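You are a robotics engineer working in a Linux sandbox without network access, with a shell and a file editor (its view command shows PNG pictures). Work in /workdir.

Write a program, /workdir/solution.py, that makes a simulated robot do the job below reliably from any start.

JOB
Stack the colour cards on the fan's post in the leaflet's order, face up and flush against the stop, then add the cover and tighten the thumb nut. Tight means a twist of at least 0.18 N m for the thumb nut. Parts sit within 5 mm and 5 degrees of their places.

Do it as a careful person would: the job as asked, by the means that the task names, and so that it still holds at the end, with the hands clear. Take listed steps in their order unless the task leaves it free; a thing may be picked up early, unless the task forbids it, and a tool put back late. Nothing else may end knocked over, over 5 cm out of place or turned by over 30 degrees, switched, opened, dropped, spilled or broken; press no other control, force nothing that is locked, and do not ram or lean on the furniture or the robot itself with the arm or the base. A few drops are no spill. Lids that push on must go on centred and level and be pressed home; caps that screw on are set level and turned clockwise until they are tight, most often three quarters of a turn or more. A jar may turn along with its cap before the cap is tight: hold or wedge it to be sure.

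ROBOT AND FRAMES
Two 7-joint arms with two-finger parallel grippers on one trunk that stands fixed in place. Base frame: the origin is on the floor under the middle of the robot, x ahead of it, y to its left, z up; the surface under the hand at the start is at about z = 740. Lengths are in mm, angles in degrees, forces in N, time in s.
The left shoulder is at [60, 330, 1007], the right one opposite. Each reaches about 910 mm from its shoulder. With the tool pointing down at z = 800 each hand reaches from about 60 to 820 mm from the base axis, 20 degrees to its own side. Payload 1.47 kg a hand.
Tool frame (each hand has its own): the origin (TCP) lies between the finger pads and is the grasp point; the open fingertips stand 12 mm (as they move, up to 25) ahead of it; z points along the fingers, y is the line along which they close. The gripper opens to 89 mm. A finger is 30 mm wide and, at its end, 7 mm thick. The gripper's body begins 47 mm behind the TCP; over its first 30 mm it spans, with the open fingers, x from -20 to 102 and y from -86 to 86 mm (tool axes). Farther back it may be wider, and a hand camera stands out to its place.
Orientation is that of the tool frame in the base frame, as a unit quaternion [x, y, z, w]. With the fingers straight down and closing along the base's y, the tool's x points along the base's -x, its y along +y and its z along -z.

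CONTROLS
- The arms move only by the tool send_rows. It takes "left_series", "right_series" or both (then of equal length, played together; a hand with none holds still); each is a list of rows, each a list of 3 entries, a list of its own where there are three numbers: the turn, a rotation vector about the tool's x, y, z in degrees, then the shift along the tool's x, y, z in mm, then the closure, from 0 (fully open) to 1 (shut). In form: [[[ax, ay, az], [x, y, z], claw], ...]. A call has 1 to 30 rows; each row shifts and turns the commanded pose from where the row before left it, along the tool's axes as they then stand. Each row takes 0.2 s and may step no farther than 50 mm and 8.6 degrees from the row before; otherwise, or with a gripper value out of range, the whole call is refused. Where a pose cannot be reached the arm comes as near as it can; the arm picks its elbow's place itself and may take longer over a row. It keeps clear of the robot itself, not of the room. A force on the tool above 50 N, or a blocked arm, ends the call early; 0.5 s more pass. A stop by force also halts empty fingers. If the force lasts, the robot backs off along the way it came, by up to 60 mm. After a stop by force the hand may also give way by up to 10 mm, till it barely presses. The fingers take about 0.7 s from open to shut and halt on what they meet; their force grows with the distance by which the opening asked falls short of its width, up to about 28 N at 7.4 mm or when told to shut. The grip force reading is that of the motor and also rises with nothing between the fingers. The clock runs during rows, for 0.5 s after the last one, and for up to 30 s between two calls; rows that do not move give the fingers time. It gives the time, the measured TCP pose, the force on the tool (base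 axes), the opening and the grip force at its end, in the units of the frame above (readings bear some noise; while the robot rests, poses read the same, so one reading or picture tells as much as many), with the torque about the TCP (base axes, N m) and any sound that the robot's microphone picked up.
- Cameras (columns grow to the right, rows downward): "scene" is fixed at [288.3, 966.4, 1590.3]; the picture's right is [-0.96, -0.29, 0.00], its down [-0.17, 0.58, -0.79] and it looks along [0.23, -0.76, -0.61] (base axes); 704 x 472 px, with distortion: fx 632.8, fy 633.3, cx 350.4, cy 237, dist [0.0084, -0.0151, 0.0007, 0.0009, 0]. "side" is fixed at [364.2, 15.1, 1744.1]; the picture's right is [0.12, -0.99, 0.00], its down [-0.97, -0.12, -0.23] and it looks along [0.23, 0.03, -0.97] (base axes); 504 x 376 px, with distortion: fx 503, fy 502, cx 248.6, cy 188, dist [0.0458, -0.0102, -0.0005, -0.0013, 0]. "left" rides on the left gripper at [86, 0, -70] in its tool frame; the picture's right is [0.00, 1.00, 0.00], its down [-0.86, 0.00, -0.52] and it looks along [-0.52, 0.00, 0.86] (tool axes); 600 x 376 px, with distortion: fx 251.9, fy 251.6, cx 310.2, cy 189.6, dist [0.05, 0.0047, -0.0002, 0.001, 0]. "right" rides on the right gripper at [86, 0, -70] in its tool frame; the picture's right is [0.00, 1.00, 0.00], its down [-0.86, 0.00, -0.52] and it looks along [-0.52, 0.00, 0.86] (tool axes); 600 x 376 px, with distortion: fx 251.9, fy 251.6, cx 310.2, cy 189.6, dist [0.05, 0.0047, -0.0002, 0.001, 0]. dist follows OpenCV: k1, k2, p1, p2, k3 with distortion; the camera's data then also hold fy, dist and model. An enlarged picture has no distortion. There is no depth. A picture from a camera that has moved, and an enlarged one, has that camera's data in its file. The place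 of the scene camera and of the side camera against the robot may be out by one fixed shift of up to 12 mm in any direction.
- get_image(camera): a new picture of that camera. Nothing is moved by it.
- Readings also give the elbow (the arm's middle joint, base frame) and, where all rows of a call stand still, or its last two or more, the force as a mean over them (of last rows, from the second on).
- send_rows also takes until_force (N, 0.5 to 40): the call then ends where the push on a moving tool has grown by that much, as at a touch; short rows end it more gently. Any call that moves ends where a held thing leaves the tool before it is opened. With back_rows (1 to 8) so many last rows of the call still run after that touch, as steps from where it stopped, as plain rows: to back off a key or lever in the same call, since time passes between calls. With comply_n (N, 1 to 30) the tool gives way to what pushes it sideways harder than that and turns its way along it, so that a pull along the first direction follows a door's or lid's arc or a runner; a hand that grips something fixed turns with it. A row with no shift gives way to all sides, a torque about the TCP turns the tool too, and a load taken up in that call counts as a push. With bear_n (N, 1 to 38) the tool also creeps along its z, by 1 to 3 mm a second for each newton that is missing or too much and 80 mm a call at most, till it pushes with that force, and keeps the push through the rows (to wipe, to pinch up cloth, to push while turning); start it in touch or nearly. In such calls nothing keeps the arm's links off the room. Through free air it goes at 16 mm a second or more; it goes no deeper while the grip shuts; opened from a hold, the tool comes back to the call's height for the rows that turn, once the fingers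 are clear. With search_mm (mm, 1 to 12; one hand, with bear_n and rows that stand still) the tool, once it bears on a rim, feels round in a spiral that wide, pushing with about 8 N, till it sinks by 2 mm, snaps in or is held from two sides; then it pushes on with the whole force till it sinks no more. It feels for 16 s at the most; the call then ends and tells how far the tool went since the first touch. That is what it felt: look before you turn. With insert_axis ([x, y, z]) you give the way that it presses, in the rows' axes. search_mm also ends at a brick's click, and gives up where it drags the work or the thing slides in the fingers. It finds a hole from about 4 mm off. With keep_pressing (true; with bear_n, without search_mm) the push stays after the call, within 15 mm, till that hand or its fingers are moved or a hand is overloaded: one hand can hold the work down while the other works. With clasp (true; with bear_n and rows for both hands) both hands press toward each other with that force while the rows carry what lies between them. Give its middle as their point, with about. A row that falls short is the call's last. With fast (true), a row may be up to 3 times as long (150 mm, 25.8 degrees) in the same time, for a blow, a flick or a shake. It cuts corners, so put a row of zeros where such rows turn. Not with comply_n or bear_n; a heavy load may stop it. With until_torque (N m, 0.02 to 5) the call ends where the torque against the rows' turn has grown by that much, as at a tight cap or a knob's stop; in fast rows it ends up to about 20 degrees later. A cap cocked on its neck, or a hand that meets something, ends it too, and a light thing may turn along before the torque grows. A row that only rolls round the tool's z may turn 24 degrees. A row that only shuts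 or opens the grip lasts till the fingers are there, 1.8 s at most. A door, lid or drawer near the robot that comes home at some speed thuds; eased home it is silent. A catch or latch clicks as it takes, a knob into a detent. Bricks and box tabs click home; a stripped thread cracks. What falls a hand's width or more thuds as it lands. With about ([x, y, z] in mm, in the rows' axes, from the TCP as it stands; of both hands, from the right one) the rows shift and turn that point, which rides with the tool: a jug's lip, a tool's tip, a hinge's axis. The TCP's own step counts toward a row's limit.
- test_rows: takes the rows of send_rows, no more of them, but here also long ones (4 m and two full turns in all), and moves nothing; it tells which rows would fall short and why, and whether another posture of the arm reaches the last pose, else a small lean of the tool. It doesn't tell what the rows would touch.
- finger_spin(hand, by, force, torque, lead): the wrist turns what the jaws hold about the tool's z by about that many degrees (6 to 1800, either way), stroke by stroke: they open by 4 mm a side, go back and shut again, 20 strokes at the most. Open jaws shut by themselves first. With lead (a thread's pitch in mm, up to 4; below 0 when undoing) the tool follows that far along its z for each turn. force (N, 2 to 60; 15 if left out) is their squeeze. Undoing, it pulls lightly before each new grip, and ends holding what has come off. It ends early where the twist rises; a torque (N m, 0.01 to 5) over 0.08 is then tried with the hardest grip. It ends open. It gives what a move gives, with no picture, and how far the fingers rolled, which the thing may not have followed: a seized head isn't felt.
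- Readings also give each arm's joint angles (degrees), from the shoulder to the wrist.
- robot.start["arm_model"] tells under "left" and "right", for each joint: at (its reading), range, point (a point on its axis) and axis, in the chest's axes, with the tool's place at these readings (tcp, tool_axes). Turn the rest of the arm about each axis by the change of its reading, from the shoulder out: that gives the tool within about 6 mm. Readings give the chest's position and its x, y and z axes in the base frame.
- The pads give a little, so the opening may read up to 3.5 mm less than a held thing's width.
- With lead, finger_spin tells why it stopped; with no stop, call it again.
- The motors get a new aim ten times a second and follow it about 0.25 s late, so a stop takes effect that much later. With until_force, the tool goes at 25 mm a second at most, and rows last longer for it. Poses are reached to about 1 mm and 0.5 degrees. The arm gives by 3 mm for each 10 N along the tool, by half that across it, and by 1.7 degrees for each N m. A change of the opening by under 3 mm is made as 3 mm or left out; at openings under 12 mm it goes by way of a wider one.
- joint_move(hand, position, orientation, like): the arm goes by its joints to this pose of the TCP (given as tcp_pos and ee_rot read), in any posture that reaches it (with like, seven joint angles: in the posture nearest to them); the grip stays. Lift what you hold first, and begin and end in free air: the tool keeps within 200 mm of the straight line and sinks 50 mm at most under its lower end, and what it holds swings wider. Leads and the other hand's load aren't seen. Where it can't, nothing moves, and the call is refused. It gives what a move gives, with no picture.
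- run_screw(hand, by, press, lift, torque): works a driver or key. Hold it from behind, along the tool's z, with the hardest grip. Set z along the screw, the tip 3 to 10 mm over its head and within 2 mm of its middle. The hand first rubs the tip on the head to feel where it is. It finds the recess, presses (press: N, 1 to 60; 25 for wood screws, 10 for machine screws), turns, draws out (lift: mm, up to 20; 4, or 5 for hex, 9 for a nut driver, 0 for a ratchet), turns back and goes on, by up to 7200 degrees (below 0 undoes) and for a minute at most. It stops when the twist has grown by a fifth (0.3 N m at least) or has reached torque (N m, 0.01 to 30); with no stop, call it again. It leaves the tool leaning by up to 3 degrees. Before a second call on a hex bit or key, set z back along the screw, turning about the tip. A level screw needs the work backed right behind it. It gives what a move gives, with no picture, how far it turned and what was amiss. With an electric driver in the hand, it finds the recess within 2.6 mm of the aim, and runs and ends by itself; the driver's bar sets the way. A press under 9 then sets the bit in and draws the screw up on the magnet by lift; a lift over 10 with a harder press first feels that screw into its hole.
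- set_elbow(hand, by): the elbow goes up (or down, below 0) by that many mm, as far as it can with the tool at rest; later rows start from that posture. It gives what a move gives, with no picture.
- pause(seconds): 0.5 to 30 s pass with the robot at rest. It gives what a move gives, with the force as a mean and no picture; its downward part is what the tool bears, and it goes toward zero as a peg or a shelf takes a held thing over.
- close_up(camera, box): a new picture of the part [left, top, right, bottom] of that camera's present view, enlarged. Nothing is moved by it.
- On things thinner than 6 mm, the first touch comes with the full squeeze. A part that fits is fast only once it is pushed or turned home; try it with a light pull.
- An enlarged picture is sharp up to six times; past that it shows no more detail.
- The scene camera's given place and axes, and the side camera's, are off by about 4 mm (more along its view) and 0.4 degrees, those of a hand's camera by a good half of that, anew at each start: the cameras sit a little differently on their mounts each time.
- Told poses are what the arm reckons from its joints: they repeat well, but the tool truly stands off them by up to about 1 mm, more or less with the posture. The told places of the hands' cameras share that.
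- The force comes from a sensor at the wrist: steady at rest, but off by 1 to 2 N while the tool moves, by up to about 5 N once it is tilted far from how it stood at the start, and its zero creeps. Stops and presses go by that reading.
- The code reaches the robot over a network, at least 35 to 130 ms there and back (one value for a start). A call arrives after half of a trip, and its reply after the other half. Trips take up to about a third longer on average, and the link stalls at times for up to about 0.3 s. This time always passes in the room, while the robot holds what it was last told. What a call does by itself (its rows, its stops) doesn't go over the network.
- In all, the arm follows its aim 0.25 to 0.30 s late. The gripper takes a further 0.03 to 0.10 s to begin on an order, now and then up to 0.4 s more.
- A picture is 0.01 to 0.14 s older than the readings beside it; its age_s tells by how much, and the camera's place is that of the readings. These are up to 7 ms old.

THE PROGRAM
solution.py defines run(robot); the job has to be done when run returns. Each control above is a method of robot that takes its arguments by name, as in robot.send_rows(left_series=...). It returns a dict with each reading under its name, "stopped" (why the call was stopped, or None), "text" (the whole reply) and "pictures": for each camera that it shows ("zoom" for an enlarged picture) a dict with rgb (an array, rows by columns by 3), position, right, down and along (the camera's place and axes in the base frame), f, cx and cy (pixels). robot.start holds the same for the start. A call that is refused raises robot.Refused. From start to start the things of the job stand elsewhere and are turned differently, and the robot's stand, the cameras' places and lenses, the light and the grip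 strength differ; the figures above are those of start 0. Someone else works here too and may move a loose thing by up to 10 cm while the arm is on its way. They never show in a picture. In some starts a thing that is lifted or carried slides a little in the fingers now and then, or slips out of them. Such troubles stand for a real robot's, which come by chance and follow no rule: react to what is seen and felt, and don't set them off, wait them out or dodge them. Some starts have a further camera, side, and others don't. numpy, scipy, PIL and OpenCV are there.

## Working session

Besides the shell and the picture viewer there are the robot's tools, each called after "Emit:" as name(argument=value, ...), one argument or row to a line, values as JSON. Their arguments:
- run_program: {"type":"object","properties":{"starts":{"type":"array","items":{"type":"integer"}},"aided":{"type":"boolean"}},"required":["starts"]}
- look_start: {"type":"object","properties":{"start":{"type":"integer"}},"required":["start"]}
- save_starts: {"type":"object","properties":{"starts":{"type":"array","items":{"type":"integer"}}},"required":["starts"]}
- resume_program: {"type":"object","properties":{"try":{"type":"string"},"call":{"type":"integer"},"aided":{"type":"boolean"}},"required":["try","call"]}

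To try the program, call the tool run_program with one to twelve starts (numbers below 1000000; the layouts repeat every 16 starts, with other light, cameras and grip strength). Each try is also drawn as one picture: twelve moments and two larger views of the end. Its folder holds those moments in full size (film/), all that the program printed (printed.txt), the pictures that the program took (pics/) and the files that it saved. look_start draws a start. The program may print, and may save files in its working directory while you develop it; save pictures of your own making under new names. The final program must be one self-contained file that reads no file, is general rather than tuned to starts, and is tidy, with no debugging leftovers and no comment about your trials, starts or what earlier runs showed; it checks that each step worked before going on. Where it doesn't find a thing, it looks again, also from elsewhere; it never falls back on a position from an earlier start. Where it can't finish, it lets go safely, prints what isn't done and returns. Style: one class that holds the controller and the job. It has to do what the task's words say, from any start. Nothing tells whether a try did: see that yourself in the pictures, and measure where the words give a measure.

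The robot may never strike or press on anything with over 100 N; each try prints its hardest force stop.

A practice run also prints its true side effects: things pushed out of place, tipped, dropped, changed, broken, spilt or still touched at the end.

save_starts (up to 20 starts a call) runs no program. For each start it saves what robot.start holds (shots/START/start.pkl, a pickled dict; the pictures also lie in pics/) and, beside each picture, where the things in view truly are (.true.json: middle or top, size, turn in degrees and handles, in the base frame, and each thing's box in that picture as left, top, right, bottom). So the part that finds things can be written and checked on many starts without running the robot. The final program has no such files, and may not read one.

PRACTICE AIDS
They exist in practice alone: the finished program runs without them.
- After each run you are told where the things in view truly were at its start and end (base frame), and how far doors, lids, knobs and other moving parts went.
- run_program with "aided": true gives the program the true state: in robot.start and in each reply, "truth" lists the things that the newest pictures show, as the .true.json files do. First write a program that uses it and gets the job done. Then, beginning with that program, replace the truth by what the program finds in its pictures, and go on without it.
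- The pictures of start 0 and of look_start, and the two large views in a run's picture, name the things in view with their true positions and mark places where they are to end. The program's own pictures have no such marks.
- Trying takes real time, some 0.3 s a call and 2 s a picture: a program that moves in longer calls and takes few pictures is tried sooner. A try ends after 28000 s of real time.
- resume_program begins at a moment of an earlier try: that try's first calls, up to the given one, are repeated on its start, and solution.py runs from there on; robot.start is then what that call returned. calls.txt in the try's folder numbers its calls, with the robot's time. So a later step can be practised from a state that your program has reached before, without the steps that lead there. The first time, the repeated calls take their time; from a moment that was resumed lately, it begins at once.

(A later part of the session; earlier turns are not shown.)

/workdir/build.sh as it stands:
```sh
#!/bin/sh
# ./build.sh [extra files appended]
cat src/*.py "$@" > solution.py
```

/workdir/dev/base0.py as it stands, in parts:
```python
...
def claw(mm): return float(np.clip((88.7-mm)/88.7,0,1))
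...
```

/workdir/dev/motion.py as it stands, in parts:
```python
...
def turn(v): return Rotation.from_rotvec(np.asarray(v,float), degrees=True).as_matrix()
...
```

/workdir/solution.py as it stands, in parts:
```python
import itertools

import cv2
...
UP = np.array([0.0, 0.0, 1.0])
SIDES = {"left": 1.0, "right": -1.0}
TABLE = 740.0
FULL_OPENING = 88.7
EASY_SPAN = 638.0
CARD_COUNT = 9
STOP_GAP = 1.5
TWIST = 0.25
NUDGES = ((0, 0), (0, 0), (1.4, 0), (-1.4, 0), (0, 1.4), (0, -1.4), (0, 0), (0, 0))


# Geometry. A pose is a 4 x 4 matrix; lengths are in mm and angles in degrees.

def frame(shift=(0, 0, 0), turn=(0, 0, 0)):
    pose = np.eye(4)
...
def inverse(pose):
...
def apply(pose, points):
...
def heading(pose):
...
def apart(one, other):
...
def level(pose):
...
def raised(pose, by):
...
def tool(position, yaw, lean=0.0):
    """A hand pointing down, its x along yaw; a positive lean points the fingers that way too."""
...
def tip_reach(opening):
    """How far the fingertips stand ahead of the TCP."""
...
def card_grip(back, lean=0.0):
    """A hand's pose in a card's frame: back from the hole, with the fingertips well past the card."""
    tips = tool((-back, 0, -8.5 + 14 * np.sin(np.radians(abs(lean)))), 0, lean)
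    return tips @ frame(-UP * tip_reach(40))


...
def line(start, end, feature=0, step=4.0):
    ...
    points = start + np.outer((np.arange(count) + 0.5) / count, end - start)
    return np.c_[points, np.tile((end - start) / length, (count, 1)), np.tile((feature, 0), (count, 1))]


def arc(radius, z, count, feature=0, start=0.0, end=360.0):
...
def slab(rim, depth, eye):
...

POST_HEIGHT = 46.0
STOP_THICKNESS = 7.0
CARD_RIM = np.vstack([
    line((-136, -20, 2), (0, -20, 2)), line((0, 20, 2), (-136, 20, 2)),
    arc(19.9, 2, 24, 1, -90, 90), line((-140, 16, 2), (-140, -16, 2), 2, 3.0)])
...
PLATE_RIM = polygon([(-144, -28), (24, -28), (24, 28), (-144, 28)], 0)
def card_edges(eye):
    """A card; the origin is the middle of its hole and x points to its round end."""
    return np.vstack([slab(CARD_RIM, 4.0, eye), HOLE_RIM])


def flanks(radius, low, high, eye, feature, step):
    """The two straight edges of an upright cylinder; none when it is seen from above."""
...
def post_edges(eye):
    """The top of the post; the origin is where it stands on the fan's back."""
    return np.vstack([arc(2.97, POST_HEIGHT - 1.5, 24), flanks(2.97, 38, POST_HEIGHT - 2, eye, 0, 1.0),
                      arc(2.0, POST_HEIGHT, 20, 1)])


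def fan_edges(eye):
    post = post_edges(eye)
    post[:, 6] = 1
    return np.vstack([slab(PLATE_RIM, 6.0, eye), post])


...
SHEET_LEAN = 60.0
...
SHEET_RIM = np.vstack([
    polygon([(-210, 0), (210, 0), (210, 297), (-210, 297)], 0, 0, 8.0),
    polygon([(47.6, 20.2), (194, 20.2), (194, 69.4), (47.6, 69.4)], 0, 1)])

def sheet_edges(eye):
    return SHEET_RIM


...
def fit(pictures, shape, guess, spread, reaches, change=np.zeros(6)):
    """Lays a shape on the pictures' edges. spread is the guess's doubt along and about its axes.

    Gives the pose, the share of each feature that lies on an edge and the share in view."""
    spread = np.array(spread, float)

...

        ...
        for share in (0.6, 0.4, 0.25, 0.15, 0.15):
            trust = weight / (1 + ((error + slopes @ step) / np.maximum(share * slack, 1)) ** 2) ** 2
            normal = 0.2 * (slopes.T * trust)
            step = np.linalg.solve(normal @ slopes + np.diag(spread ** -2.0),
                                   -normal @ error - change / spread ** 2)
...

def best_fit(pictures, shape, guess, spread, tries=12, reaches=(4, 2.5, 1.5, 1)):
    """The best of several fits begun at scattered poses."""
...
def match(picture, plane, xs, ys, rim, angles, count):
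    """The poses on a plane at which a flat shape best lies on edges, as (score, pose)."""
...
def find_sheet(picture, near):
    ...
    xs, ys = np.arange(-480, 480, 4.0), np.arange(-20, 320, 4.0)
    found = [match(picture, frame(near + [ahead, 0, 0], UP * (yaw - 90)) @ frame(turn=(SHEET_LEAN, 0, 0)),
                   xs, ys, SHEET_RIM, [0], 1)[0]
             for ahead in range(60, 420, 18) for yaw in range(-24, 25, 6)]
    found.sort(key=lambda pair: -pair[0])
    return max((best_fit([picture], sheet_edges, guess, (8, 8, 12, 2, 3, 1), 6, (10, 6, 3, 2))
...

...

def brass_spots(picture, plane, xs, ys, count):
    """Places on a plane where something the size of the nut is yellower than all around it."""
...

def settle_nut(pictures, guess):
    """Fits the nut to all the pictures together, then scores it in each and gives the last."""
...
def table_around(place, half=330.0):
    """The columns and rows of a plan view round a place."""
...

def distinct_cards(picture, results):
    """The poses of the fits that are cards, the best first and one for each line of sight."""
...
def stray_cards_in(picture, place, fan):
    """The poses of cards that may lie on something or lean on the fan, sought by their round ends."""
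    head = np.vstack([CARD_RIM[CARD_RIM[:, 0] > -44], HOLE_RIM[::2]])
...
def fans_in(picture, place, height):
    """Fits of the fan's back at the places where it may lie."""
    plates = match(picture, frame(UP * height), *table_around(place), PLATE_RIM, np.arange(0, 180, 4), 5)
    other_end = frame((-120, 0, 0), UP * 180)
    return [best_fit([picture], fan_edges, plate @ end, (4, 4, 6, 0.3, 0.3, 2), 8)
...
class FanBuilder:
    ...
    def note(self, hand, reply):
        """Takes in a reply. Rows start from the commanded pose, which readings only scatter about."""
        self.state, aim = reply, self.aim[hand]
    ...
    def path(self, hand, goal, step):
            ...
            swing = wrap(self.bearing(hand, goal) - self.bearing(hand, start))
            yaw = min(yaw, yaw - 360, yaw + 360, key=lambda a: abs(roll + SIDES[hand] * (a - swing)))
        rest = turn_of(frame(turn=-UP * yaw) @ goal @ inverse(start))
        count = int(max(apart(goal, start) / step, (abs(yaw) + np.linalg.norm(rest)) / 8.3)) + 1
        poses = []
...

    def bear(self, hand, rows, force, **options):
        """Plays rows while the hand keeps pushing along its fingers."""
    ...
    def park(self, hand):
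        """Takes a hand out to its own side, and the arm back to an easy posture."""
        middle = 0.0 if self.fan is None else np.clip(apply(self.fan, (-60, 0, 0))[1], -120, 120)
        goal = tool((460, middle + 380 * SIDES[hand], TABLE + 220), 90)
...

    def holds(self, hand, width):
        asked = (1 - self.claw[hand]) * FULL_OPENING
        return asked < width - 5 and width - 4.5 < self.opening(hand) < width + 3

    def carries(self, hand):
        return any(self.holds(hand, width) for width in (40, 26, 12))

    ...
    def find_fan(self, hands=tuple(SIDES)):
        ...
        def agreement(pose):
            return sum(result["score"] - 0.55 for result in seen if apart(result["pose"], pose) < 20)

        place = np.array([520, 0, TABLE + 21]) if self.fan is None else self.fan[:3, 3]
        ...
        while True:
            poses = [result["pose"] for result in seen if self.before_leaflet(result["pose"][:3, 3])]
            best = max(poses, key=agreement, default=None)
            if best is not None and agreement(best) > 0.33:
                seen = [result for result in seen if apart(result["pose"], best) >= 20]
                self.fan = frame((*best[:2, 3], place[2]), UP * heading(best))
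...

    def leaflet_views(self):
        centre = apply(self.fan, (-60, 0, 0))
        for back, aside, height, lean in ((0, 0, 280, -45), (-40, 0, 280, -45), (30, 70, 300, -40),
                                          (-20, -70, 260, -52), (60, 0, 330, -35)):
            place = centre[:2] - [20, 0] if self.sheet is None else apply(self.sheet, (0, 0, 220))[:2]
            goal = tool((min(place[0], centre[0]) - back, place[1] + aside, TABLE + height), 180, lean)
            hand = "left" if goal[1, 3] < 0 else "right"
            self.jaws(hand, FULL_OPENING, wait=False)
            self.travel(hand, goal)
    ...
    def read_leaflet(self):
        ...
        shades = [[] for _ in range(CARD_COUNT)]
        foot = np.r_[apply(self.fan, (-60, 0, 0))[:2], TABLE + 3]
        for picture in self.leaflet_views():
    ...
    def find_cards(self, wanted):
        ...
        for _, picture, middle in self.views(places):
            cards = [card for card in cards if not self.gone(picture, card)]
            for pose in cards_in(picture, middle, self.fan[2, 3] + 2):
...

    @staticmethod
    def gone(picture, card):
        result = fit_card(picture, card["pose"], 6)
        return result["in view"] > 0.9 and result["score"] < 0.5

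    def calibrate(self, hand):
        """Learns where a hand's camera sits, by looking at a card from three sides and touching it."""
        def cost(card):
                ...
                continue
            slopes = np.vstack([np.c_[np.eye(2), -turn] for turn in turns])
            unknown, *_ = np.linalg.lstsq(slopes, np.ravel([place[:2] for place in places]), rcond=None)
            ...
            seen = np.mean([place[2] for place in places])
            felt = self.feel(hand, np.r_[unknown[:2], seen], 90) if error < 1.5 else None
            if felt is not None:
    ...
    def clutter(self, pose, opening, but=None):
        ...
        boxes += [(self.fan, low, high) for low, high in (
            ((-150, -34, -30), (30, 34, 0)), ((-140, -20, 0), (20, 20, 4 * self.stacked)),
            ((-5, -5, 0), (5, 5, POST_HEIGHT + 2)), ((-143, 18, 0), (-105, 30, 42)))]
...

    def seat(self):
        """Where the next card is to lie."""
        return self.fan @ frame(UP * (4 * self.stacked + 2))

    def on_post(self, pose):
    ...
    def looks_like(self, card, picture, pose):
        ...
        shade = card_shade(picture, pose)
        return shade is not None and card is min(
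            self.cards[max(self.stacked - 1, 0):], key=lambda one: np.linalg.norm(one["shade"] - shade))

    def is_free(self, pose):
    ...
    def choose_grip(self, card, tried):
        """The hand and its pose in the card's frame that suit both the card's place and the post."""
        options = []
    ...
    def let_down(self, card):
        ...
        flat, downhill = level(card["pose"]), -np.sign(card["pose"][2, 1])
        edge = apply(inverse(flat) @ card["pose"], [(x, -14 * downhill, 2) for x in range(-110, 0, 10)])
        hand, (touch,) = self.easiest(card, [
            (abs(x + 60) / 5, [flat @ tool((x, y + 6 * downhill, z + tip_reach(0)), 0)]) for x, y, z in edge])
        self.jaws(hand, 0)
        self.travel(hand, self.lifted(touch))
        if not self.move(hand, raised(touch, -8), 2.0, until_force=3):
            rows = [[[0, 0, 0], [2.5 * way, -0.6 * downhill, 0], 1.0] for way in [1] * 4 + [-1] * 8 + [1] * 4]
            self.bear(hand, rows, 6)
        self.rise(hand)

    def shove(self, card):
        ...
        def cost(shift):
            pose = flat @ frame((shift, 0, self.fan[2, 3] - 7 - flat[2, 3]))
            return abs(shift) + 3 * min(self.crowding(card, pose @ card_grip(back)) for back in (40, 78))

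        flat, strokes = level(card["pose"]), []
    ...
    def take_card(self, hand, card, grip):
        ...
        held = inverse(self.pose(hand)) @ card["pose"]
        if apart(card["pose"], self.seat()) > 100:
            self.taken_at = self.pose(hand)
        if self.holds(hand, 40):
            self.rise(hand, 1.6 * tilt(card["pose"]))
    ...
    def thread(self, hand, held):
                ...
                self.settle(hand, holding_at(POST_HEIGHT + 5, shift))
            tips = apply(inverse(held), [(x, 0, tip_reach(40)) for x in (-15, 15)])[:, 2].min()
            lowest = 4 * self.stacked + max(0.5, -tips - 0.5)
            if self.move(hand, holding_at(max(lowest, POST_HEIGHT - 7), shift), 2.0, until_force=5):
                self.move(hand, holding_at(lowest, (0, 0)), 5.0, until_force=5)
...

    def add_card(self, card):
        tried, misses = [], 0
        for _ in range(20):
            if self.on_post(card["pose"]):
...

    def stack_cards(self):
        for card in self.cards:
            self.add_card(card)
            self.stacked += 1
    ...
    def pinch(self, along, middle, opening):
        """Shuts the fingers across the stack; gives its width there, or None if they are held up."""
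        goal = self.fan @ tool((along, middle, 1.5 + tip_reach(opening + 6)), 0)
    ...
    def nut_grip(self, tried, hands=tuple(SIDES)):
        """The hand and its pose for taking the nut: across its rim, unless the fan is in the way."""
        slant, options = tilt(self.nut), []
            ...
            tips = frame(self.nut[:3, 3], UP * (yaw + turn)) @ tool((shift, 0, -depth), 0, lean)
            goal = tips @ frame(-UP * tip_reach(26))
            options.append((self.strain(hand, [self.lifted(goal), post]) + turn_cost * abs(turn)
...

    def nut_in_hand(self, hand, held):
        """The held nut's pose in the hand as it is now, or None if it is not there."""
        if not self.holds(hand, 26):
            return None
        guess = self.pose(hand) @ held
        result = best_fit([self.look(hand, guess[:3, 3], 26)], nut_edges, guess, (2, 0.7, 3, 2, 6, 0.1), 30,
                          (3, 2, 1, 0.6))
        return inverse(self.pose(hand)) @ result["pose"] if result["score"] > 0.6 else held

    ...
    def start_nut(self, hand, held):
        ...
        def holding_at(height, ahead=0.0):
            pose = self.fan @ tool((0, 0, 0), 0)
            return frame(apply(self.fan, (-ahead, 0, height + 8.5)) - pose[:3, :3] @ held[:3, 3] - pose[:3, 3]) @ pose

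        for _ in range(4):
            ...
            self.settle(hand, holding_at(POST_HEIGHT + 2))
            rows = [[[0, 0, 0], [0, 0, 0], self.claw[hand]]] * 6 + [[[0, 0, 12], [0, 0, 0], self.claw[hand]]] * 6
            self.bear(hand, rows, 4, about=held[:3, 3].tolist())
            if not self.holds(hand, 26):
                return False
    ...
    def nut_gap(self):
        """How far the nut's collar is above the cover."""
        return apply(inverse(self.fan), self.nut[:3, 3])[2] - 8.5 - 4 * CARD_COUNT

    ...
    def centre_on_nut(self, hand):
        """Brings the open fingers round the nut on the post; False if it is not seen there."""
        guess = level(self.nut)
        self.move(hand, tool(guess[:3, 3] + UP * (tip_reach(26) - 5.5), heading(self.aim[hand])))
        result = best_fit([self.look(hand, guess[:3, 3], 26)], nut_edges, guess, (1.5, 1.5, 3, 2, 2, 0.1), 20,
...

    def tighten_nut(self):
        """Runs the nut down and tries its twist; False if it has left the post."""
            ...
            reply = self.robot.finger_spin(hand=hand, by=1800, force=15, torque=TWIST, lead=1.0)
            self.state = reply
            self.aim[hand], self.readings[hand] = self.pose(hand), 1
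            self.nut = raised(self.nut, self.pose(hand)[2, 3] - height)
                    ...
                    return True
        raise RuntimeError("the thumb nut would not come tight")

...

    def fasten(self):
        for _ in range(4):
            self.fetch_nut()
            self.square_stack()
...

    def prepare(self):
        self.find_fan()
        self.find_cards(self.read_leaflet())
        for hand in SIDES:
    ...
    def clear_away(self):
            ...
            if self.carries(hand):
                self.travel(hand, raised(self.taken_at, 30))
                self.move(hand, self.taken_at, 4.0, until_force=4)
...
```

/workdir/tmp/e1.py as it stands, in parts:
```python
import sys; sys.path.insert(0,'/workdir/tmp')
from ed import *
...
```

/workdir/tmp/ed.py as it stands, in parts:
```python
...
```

```bash
cd /workdir && cat > tmp/e2.py <<'EOF'
import sys; sys.path.insert(0,'/workdir/tmp')
from ed import *
# ---- geometry
sub(A,'import itertools\n','''"""Puts a colour fan together: the cards in the leaflet's order, the cover, then the thumb nut.

Things are found by fitting their known outlines to the cameras' pictures; heights are felt.
"""

import itertools
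''')
between(A,'TABLE = 740.0','\n\n# Geometry','''TABLE = 740.0
FULL_OPENING = 88.7
EASY_SPAN = 638.0  # the wrist's distance from the shoulder that leaves the arm some room
CARD_COUNT = 9  # the cover included
CARD_WIDTH, CARD_THICKNESS = 40.0, 4.0
NUT_WIDTH, NUT_FOOT = 26.0, 8.5  # its collar ends NUT_FOOT below the middle of its head
POST_HEIGHT = 46.0
STOP_THICKNESS = 7.0
STOP_GAP = 1.5  # degrees by which a card is kept off the stop on its way down the post
TWIST = 0.25  # N m, with a margin over the 0.18 that counts as tight
NUDGES = ((0, 0), (0, 0), (1.4, 0), (-1.4, 0), (0, 1.4), (0, -1.4), (0, 0), (0, 0))
''')
sub(A,'''"""A hand's pose in a card's frame: back from the hole, with the fingertips well past the card."""''',
      '''"""A hand's pose in a card's frame: back from the hole, the fingertips well past the card."""''')
sub(A,'''    return tips @ frame(-UP * tip_reach(40))
''','''    return tips @ frame(-UP * tip_reach(CARD_WIDTH))


def nut_hold(place, yaw):
    """A hand's pose round an upright nut, with the fingertips at the lower edge of its head."""
    return tool(place + UP * (tip_reach(NUT_WIDTH) - 5.5), yaw)
''')
# ---- shapes
sub(B,'''    return np.c_[points, np.tile((end - start) / length, (count, 1)), np.tile((feature, 0), (count, 1))]
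''','''    return np.c_[points, np.tile((*(end - start) / length, feature, 0), (count, 1))]
''')
sub(B,'''POST_HEIGHT = 46.0
STOP_THICKNESS = 7.0
''','')
sub(B,'slab(CARD_RIM, 4.0, eye)','slab(CARD_RIM, CARD_THICKNESS, eye)')
sub(B,'''    return np.vstack([arc(2.97, POST_HEIGHT - 1.5, 24), flanks(2.97, 38, POST_HEIGHT - 2, eye, 0, 1.0),
                      arc(2.0, POST_HEIGHT, 20, 1)])
''','''    return np.vstack([arc(2.97, POST_HEIGHT - 1.5, 24), arc(2.0, POST_HEIGHT, 20, 1),
                      flanks(2.97, POST_HEIGHT - 8, POST_HEIGHT - 2, eye, 0, 1.0)])
''')
sub(B,'''def fan_edges(eye):
''','''def fan_edges(eye):
    """The fan's back with its post; it lies in its frame as a card does."""
''')
sub(B,'def sheet_edges(eye):\n','def sheet_edges(_eye):\n    """The leaflet; the origin is the middle of its lower edge."""\n')
# ---- vision
sub(C,'''    """Lays a shape on the pictures' edges. spread is the guess's doubt along and about its axes.

    Gives the pose, the share of each feature that lies on an edge and the share in view."""
''','''    """Lays a shape on the pictures' edges, seeking them within each of the reaches in turn.

    spread is the guess's doubt along and about its axes. Gives the pose, the share of each
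    feature that lies on an edge, the share of the shape in view, and a score of up to 1.
    """
''')
sub(C,'''            trust = weight / (1 + ((error + slopes @ step) / np.maximum(share * slack, 1)) ** 2) ** 2
            normal = 0.2 * (slopes.T * trust)
''','''            off = (error + slopes @ step) / np.maximum(share * slack, 1)
            normal = 0.2 * slopes.T * weight / (1 + off ** 2) ** 2
''')
# ---- finding
between(D,'    found = [match(picture, frame(near','    found.sort','''    planes = [frame(near + [ahead, 0, 0], UP * (yaw - 90)) @ frame(turn=(SHEET_LEAN, 0, 0))
              for ahead in range(60, 420, 18) for yaw in range(-24, 25, 6)]
    found = [match(picture, plane, xs, ys, SHEET_RIM, [0], 1)[0] for plane in planes]
''')
sub(D,'def brass_spots','# The nut, the cards and the fan.\n\ndef brass_spots')
sub(D,'''"""The poses of cards that may lie on something or lean on the fan, sought by their round ends."""''',
      '''"""The poses of cards that may lie on something or lean on the fan, by their round ends."""''')
sub(D,'''    plates = match(picture, frame(UP * height), *table_around(place), PLATE_RIM, np.arange(0, 180, 4), 5)
''','''    area = frame(UP * height), *table_around(place)
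    plates = match(picture, *area, PLATE_RIM, np.arange(0, 180, 4), 5)
''')
# ---- arms
sub(F,'''"""Takes in a reply. Rows start from the commanded pose, which readings only scatter about."""''',
      '''"""Takes in a reply and tracks the commanded pose; tells whether the hand got there."""''')
sub(F,'''            yaw = min(yaw, yaw - 360, yaw + 360, key=lambda a: abs(roll + SIDES[hand] * (a - swing)))
''','''            yaw = min(yaw, yaw - 360, yaw + 360,
                      key=lambda angle: abs(roll + SIDES[hand] * (angle - swing)))
''')
between(F,'    def bear(self','    def settle','''    def follow(self, hand, reply):
        """Takes in the reply of a call in which the robot found its own way."""
        self.state = reply
        self.aim[hand], self.readings[hand] = self.pose(hand), 1

    def bear(self, hand, steps, force, **options):
        """Makes steps, each a turn and a shift, while the hand keeps pushing along its fingers."""
        series = {hand + "_series": [[turn, shift, self.claw[hand]] for turn, shift in steps]}
        self.follow(hand, self.robot.send_rows(**series, bear_n=force, **options))

''')
sub(F,'''    def holds(self, hand, width):
''','''    def holds(self, hand, width):
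        """Whether the fingers are held apart by something of this width."""
''')
sub(F,'for width in (40, 26, 12))','for width in (CARD_WIDTH, NUT_WIDTH, 12))')
# ---- job
sub(G,'''            return sum(result["score"] - 0.55 for result in seen if apart(result["pose"], pose) < 20)
''','''            return sum(one["score"] - 0.55 for one in seen if apart(one["pose"], pose) < 20)
''')
sub(G,'''            poses = [result["pose"] for result in seen if self.before_leaflet(result["pose"][:3, 3])]
''','''            poses = [one["pose"] for one in seen if self.before_leaflet(one["pose"][:3, 3])]
''')
sub(G,'seen = [result for result in seen if apart(result["pose"], best) >= 20]','seen = [one for one in seen if apart(one["pose"], best) >= 20]')
between(G,'    def leaflet_views','            hand = "left"','''    def leaflet_views(self):
        """Looks ahead at the leaflet from several places."""
        centre = middle_of(self.fan)[:3, 3]
        for back, aside, height, lean in ((0, 0, 280, -45), (-40, 0, 280, -45), (30, 70, 300, -40),
                                          (-20, -70, 260, -52), (60, 0, 330, -35)):
            x, y, _ = centre - (20, 0, 0) if self.sheet is None else apply(self.sheet, (0, 0, 220))
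            goal = tool((min(x, centre[0]) - back, y + aside, TABLE + height), 180, lean)
''')
sub(G,'foot = np.r_[apply(self.fan, (-60, 0, 0))[:2], TABLE + 3]','foot = np.r_[middle_of(self.fan)[:2, 3], TABLE + 3]')
sub(F,'np.clip(apply(self.fan, (-60, 0, 0))[1], -120, 120)','np.clip(middle_of(self.fan)[1, 3], -120, 120)')
sub(G,'''    @staticmethod
    def gone(picture, card):
        result = fit_card(picture, card["pose"], 6)
        return result["in view"] > 0.9 and result["score"] < 0.5

''','')
sub(G,'if not self.gone(picture, card)]','if not is_gone(picture, card["pose"])]')
sub(D,'def distinct_cards','''def is_gone(picture, card):
    """Whether a picture shows a card's place, and no card there."""
    result = fit_card(picture, card, 6)
    return result["in view"] > 0.9 and result["score"] < 0.5


def distinct_cards''')
sub(G,'''"""Learns where a hand's camera sits, by looking at a card from three sides and touching it."""''',
      '''"""Learns where a hand's camera sits: it looks at a card from three sides and feels it."""''')
between(G,'            slopes = np.vstack([np.c_[np.eye(2), -turn]','            felt = self.feel','''            places = np.array(places)
            slopes = np.vstack([np.c_[np.eye(2), -turn] for turn in turns])
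            unknown, *_ = np.linalg.lstsq(slopes, places[:, :2].ravel(), rcond=None)
            error = np.abs(slopes @ unknown - places[:, :2].ravel()).max()
            seen = places[:, 2].mean()
''')
sub(G,'((-140, -20, 0), (20, 20, 4 * self.stacked))','((-140, -20, 0), (20, 20, self.stack_height()))')
sub(G,'''    def seat(self):
        """Where the next card is to lie."""
        return self.fan @ frame(UP * (4 * self.stacked + 2))
''','''    def stack_height(self):
        return CARD_THICKNESS * self.stacked

    def seat(self):
        """Where the next card is to lie."""
        return self.fan @ frame(UP * (self.stack_height() + CARD_THICKNESS / 2))
''')
sub(G,'''        return shade is not None and card is min(
            self.cards[max(self.stacked - 1, 0):], key=lambda one: np.linalg.norm(one["shade"] - shade))
''','''        in_sight = self.cards[max(self.stacked - 1, 0):]
        return shade is not None and card is min(
            in_sight, key=lambda one: np.linalg.norm(one["shade"] - shade))
''')
sub(G,'''"""The hand and its pose in the card's frame that suit both the card's place and the post."""''',
      '''"""The hand and the grip that suit both the card's place and the post."""''')
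between(G,'        edge = apply(inverse(flat) @ card["pose"], [(x, -14','        self.jaws(hand, 0)','''        edge = apply(inverse(flat) @ card["pose"],
                     [(x, -14 * downhill, 2) for x in range(-110, 0, 10)])
        hand, (touch,) = self.easiest(card, [
            (abs(x + 60) / 5, [flat @ tool((x, y + 6 * downhill, z + tip_reach(0)), 0)])
            for x, y, z in edge])
''')
sub(G,'''            rows = [[[0, 0, 0], [2.5 * way, -0.6 * downhill, 0], 1.0] for way in [1] * 4 + [-1] * 8 + [1] * 4]
            self.bear(hand, rows, 6)
''','''            ways = [1] * 4 + [-1] * 8 + [1] * 4
            self.bear(hand, [([0, 0, 0], [2.5 * way, -0.6 * downhill, 0]) for way in ways], 6)
''')
sub(G,'''            return abs(shift) + 3 * min(self.crowding(card, pose @ card_grip(back)) for back in (40, 78))
''','''            grips = [pose @ card_grip(back) for back in (40, 78)]
            return abs(shift) + 3 * min(self.crowding(card, grip) for grip in grips)
''')
sub(G,'if apart(card["pose"], self.seat()) > 100:','if self.taken_at is None or apart(card["pose"], self.seat()) > 100:')
sub(G,'self.holds(hand, 40)','self.holds(hand, CARD_WIDTH)',99)
sub(G,'self.holds(hand, 26)','self.holds(hand, NUT_WIDTH)',99)
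sub(G,'''            tips = apply(inverse(held), [(x, 0, tip_reach(40)) for x in (-15, 15)])[:, 2].min()
            lowest = 4 * self.stacked + max(0.5, -tips - 0.5)
''','''            tips = apply(inverse(held), [(x, 0, tip_reach(CARD_WIDTH)) for x in (-15, 15)])
            lowest = self.stack_height() + max(0.5, -tips[:, 2].min() - 0.5)
''')
sub(G,'''    def add_card(self, card):
''','''    def add_card(self, card):
        """Brings a card onto the post, from wherever it is moved or falls meanwhile."""
''')
sub(G,'''    def stack_cards(self):
''','''    def stack_cards(self):
        """Stacks the cards, squares them up, and adds the cover."""
''')
sub(G,'''"""Shuts the fingers across the stack; gives its width there, or None if they are held up."""''',
      '''"""Shuts the fingers across the stack; gives its width, or None if they are held up."""''')
sub(G,'''"""The hand and its pose for taking the nut: across its rim, unless the fan is in the way."""''',
      '''"""The hand and its pose for taking the nut: by its rim, unless the fan is in the way."""''')
sub(G,'goal = tips @ frame(-UP * tip_reach(26))','goal = tips @ frame(-UP * tip_reach(NUT_WIDTH))')
sub(G,'''    def nut_in_hand(self, hand, held):''','''    def sight_nut(self, hand, guess, spread, tries):
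        """A fit of the nut between the fingers, in an enlarged picture."""
        zoom = self.look(hand, guess[:3, 3], NUT_WIDTH)
        return best_fit([zoom], nut_edges, guess, spread, tries, (3, 2, 1, 0.6))

    def nut_in_hand(self, hand, held):''')
between(G,'        guess = self.pose(hand) @ held\n        result = best_fit([self.look(hand, guess','        return inverse(self.pose(hand)) @ result["pose"] if result["score"] > 0.6','''        result = self.sight_nut(hand, self.pose(hand) @ held, (2, 0.7, 3, 2, 6, 0.1), 30)
''')
sub(G,'''            pose = self.fan @ tool((0, 0, 0), 0)
            return frame(apply(self.fan, (-ahead, 0, height + 8.5)) - pose[:3, :3] @ held[:3, 3] - pose[:3, 3]) @ pose
''','''            return self.fan @ tool((-ahead, 0, height + NUT_FOOT), 0) @ frame(-held[:3, 3])
''')
sub(G,'''            rows = [[[0, 0, 0], [0, 0, 0], self.claw[hand]]] * 6 + [[[0, 0, 12], [0, 0, 0], self.claw[hand]]] * 6
            self.bear(hand, rows, 4, about=held[:3, 3].tolist())
''','''            steps = [([0, 0, turn], [0, 0, 0]) for turn in [0] * 6 + [12] * 6]
            self.bear(hand, steps, 4, about=held[:3, 3].tolist())
''')
sub(G,'[2] - 8.5 - 4 * CARD_COUNT','[2] - NUT_FOOT - self.stack_height()')
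between(G,'        guess = level(self.nut)\n','    def tighten_nut','''        self.move(hand, nut_hold(self.nut[:3, 3], heading(self.aim[hand])))
        result = self.sight_nut(hand, level(self.nut), (1.5, 1.5, 3, 2, 2, 0.1), 20)
        self.nut = result["pose"]
        return (result["score"] > 0.6 and self.nut_on_post()
                and self.settle(hand, nut_hold(self.nut[:3, 3], heading(self.aim[hand]))))

''')
between(G,'            self.state = reply\n            self.aim[hand], self.readings','        raise RuntimeError("the thumb nut would not come tight")','''            self.follow(hand, reply)
            self.nut = raised(self.nut, self.pose(hand)[2, 3] - height)
            self.jaws(hand, 40)
            if ("twist" in (reply["stopped"] or "") and self.centre_on_nut(hand)
                    and self.nut_gap() < 1.5 and self.resists(hand)):
                self.rise(hand)
                return True
''')
sub(G,'''    def fasten(self):
''','''    def fasten(self):
        """Puts the nut on, makes sure that the stack is still flush, and tightens it."""
''')
sub(G,'''    def prepare(self):
''','''    def prepare(self):
        """Finds the fan and the cards, reads the leaflet, and measures what the hands need."""
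''')
sub(G,'                self.travel(hand, raised(self.taken_at, 30))','                self.glide(hand, raised(self.taken_at, 30))')
EOF
python3 tmp/e2.py && for f in src/*.py; do awk -v f=$f 'length>100{print f":"NR": ("length") "$0}' $f; done; python3 tmp/unused.py; ./build.sh && python3 -c "import solution" && diff <(cat tmp/src_before_tidy/*.py) solution.py | grep -c '^[<>]'
```

```text
unused run
unused __init__
unused local sheet_edges _eye
245
```

```bash
cd /workdir && ./build.sh dev/debug.py && python3 -c "import solution" && rm -f out.txt elbows.txt
```

```text
(no output)
```

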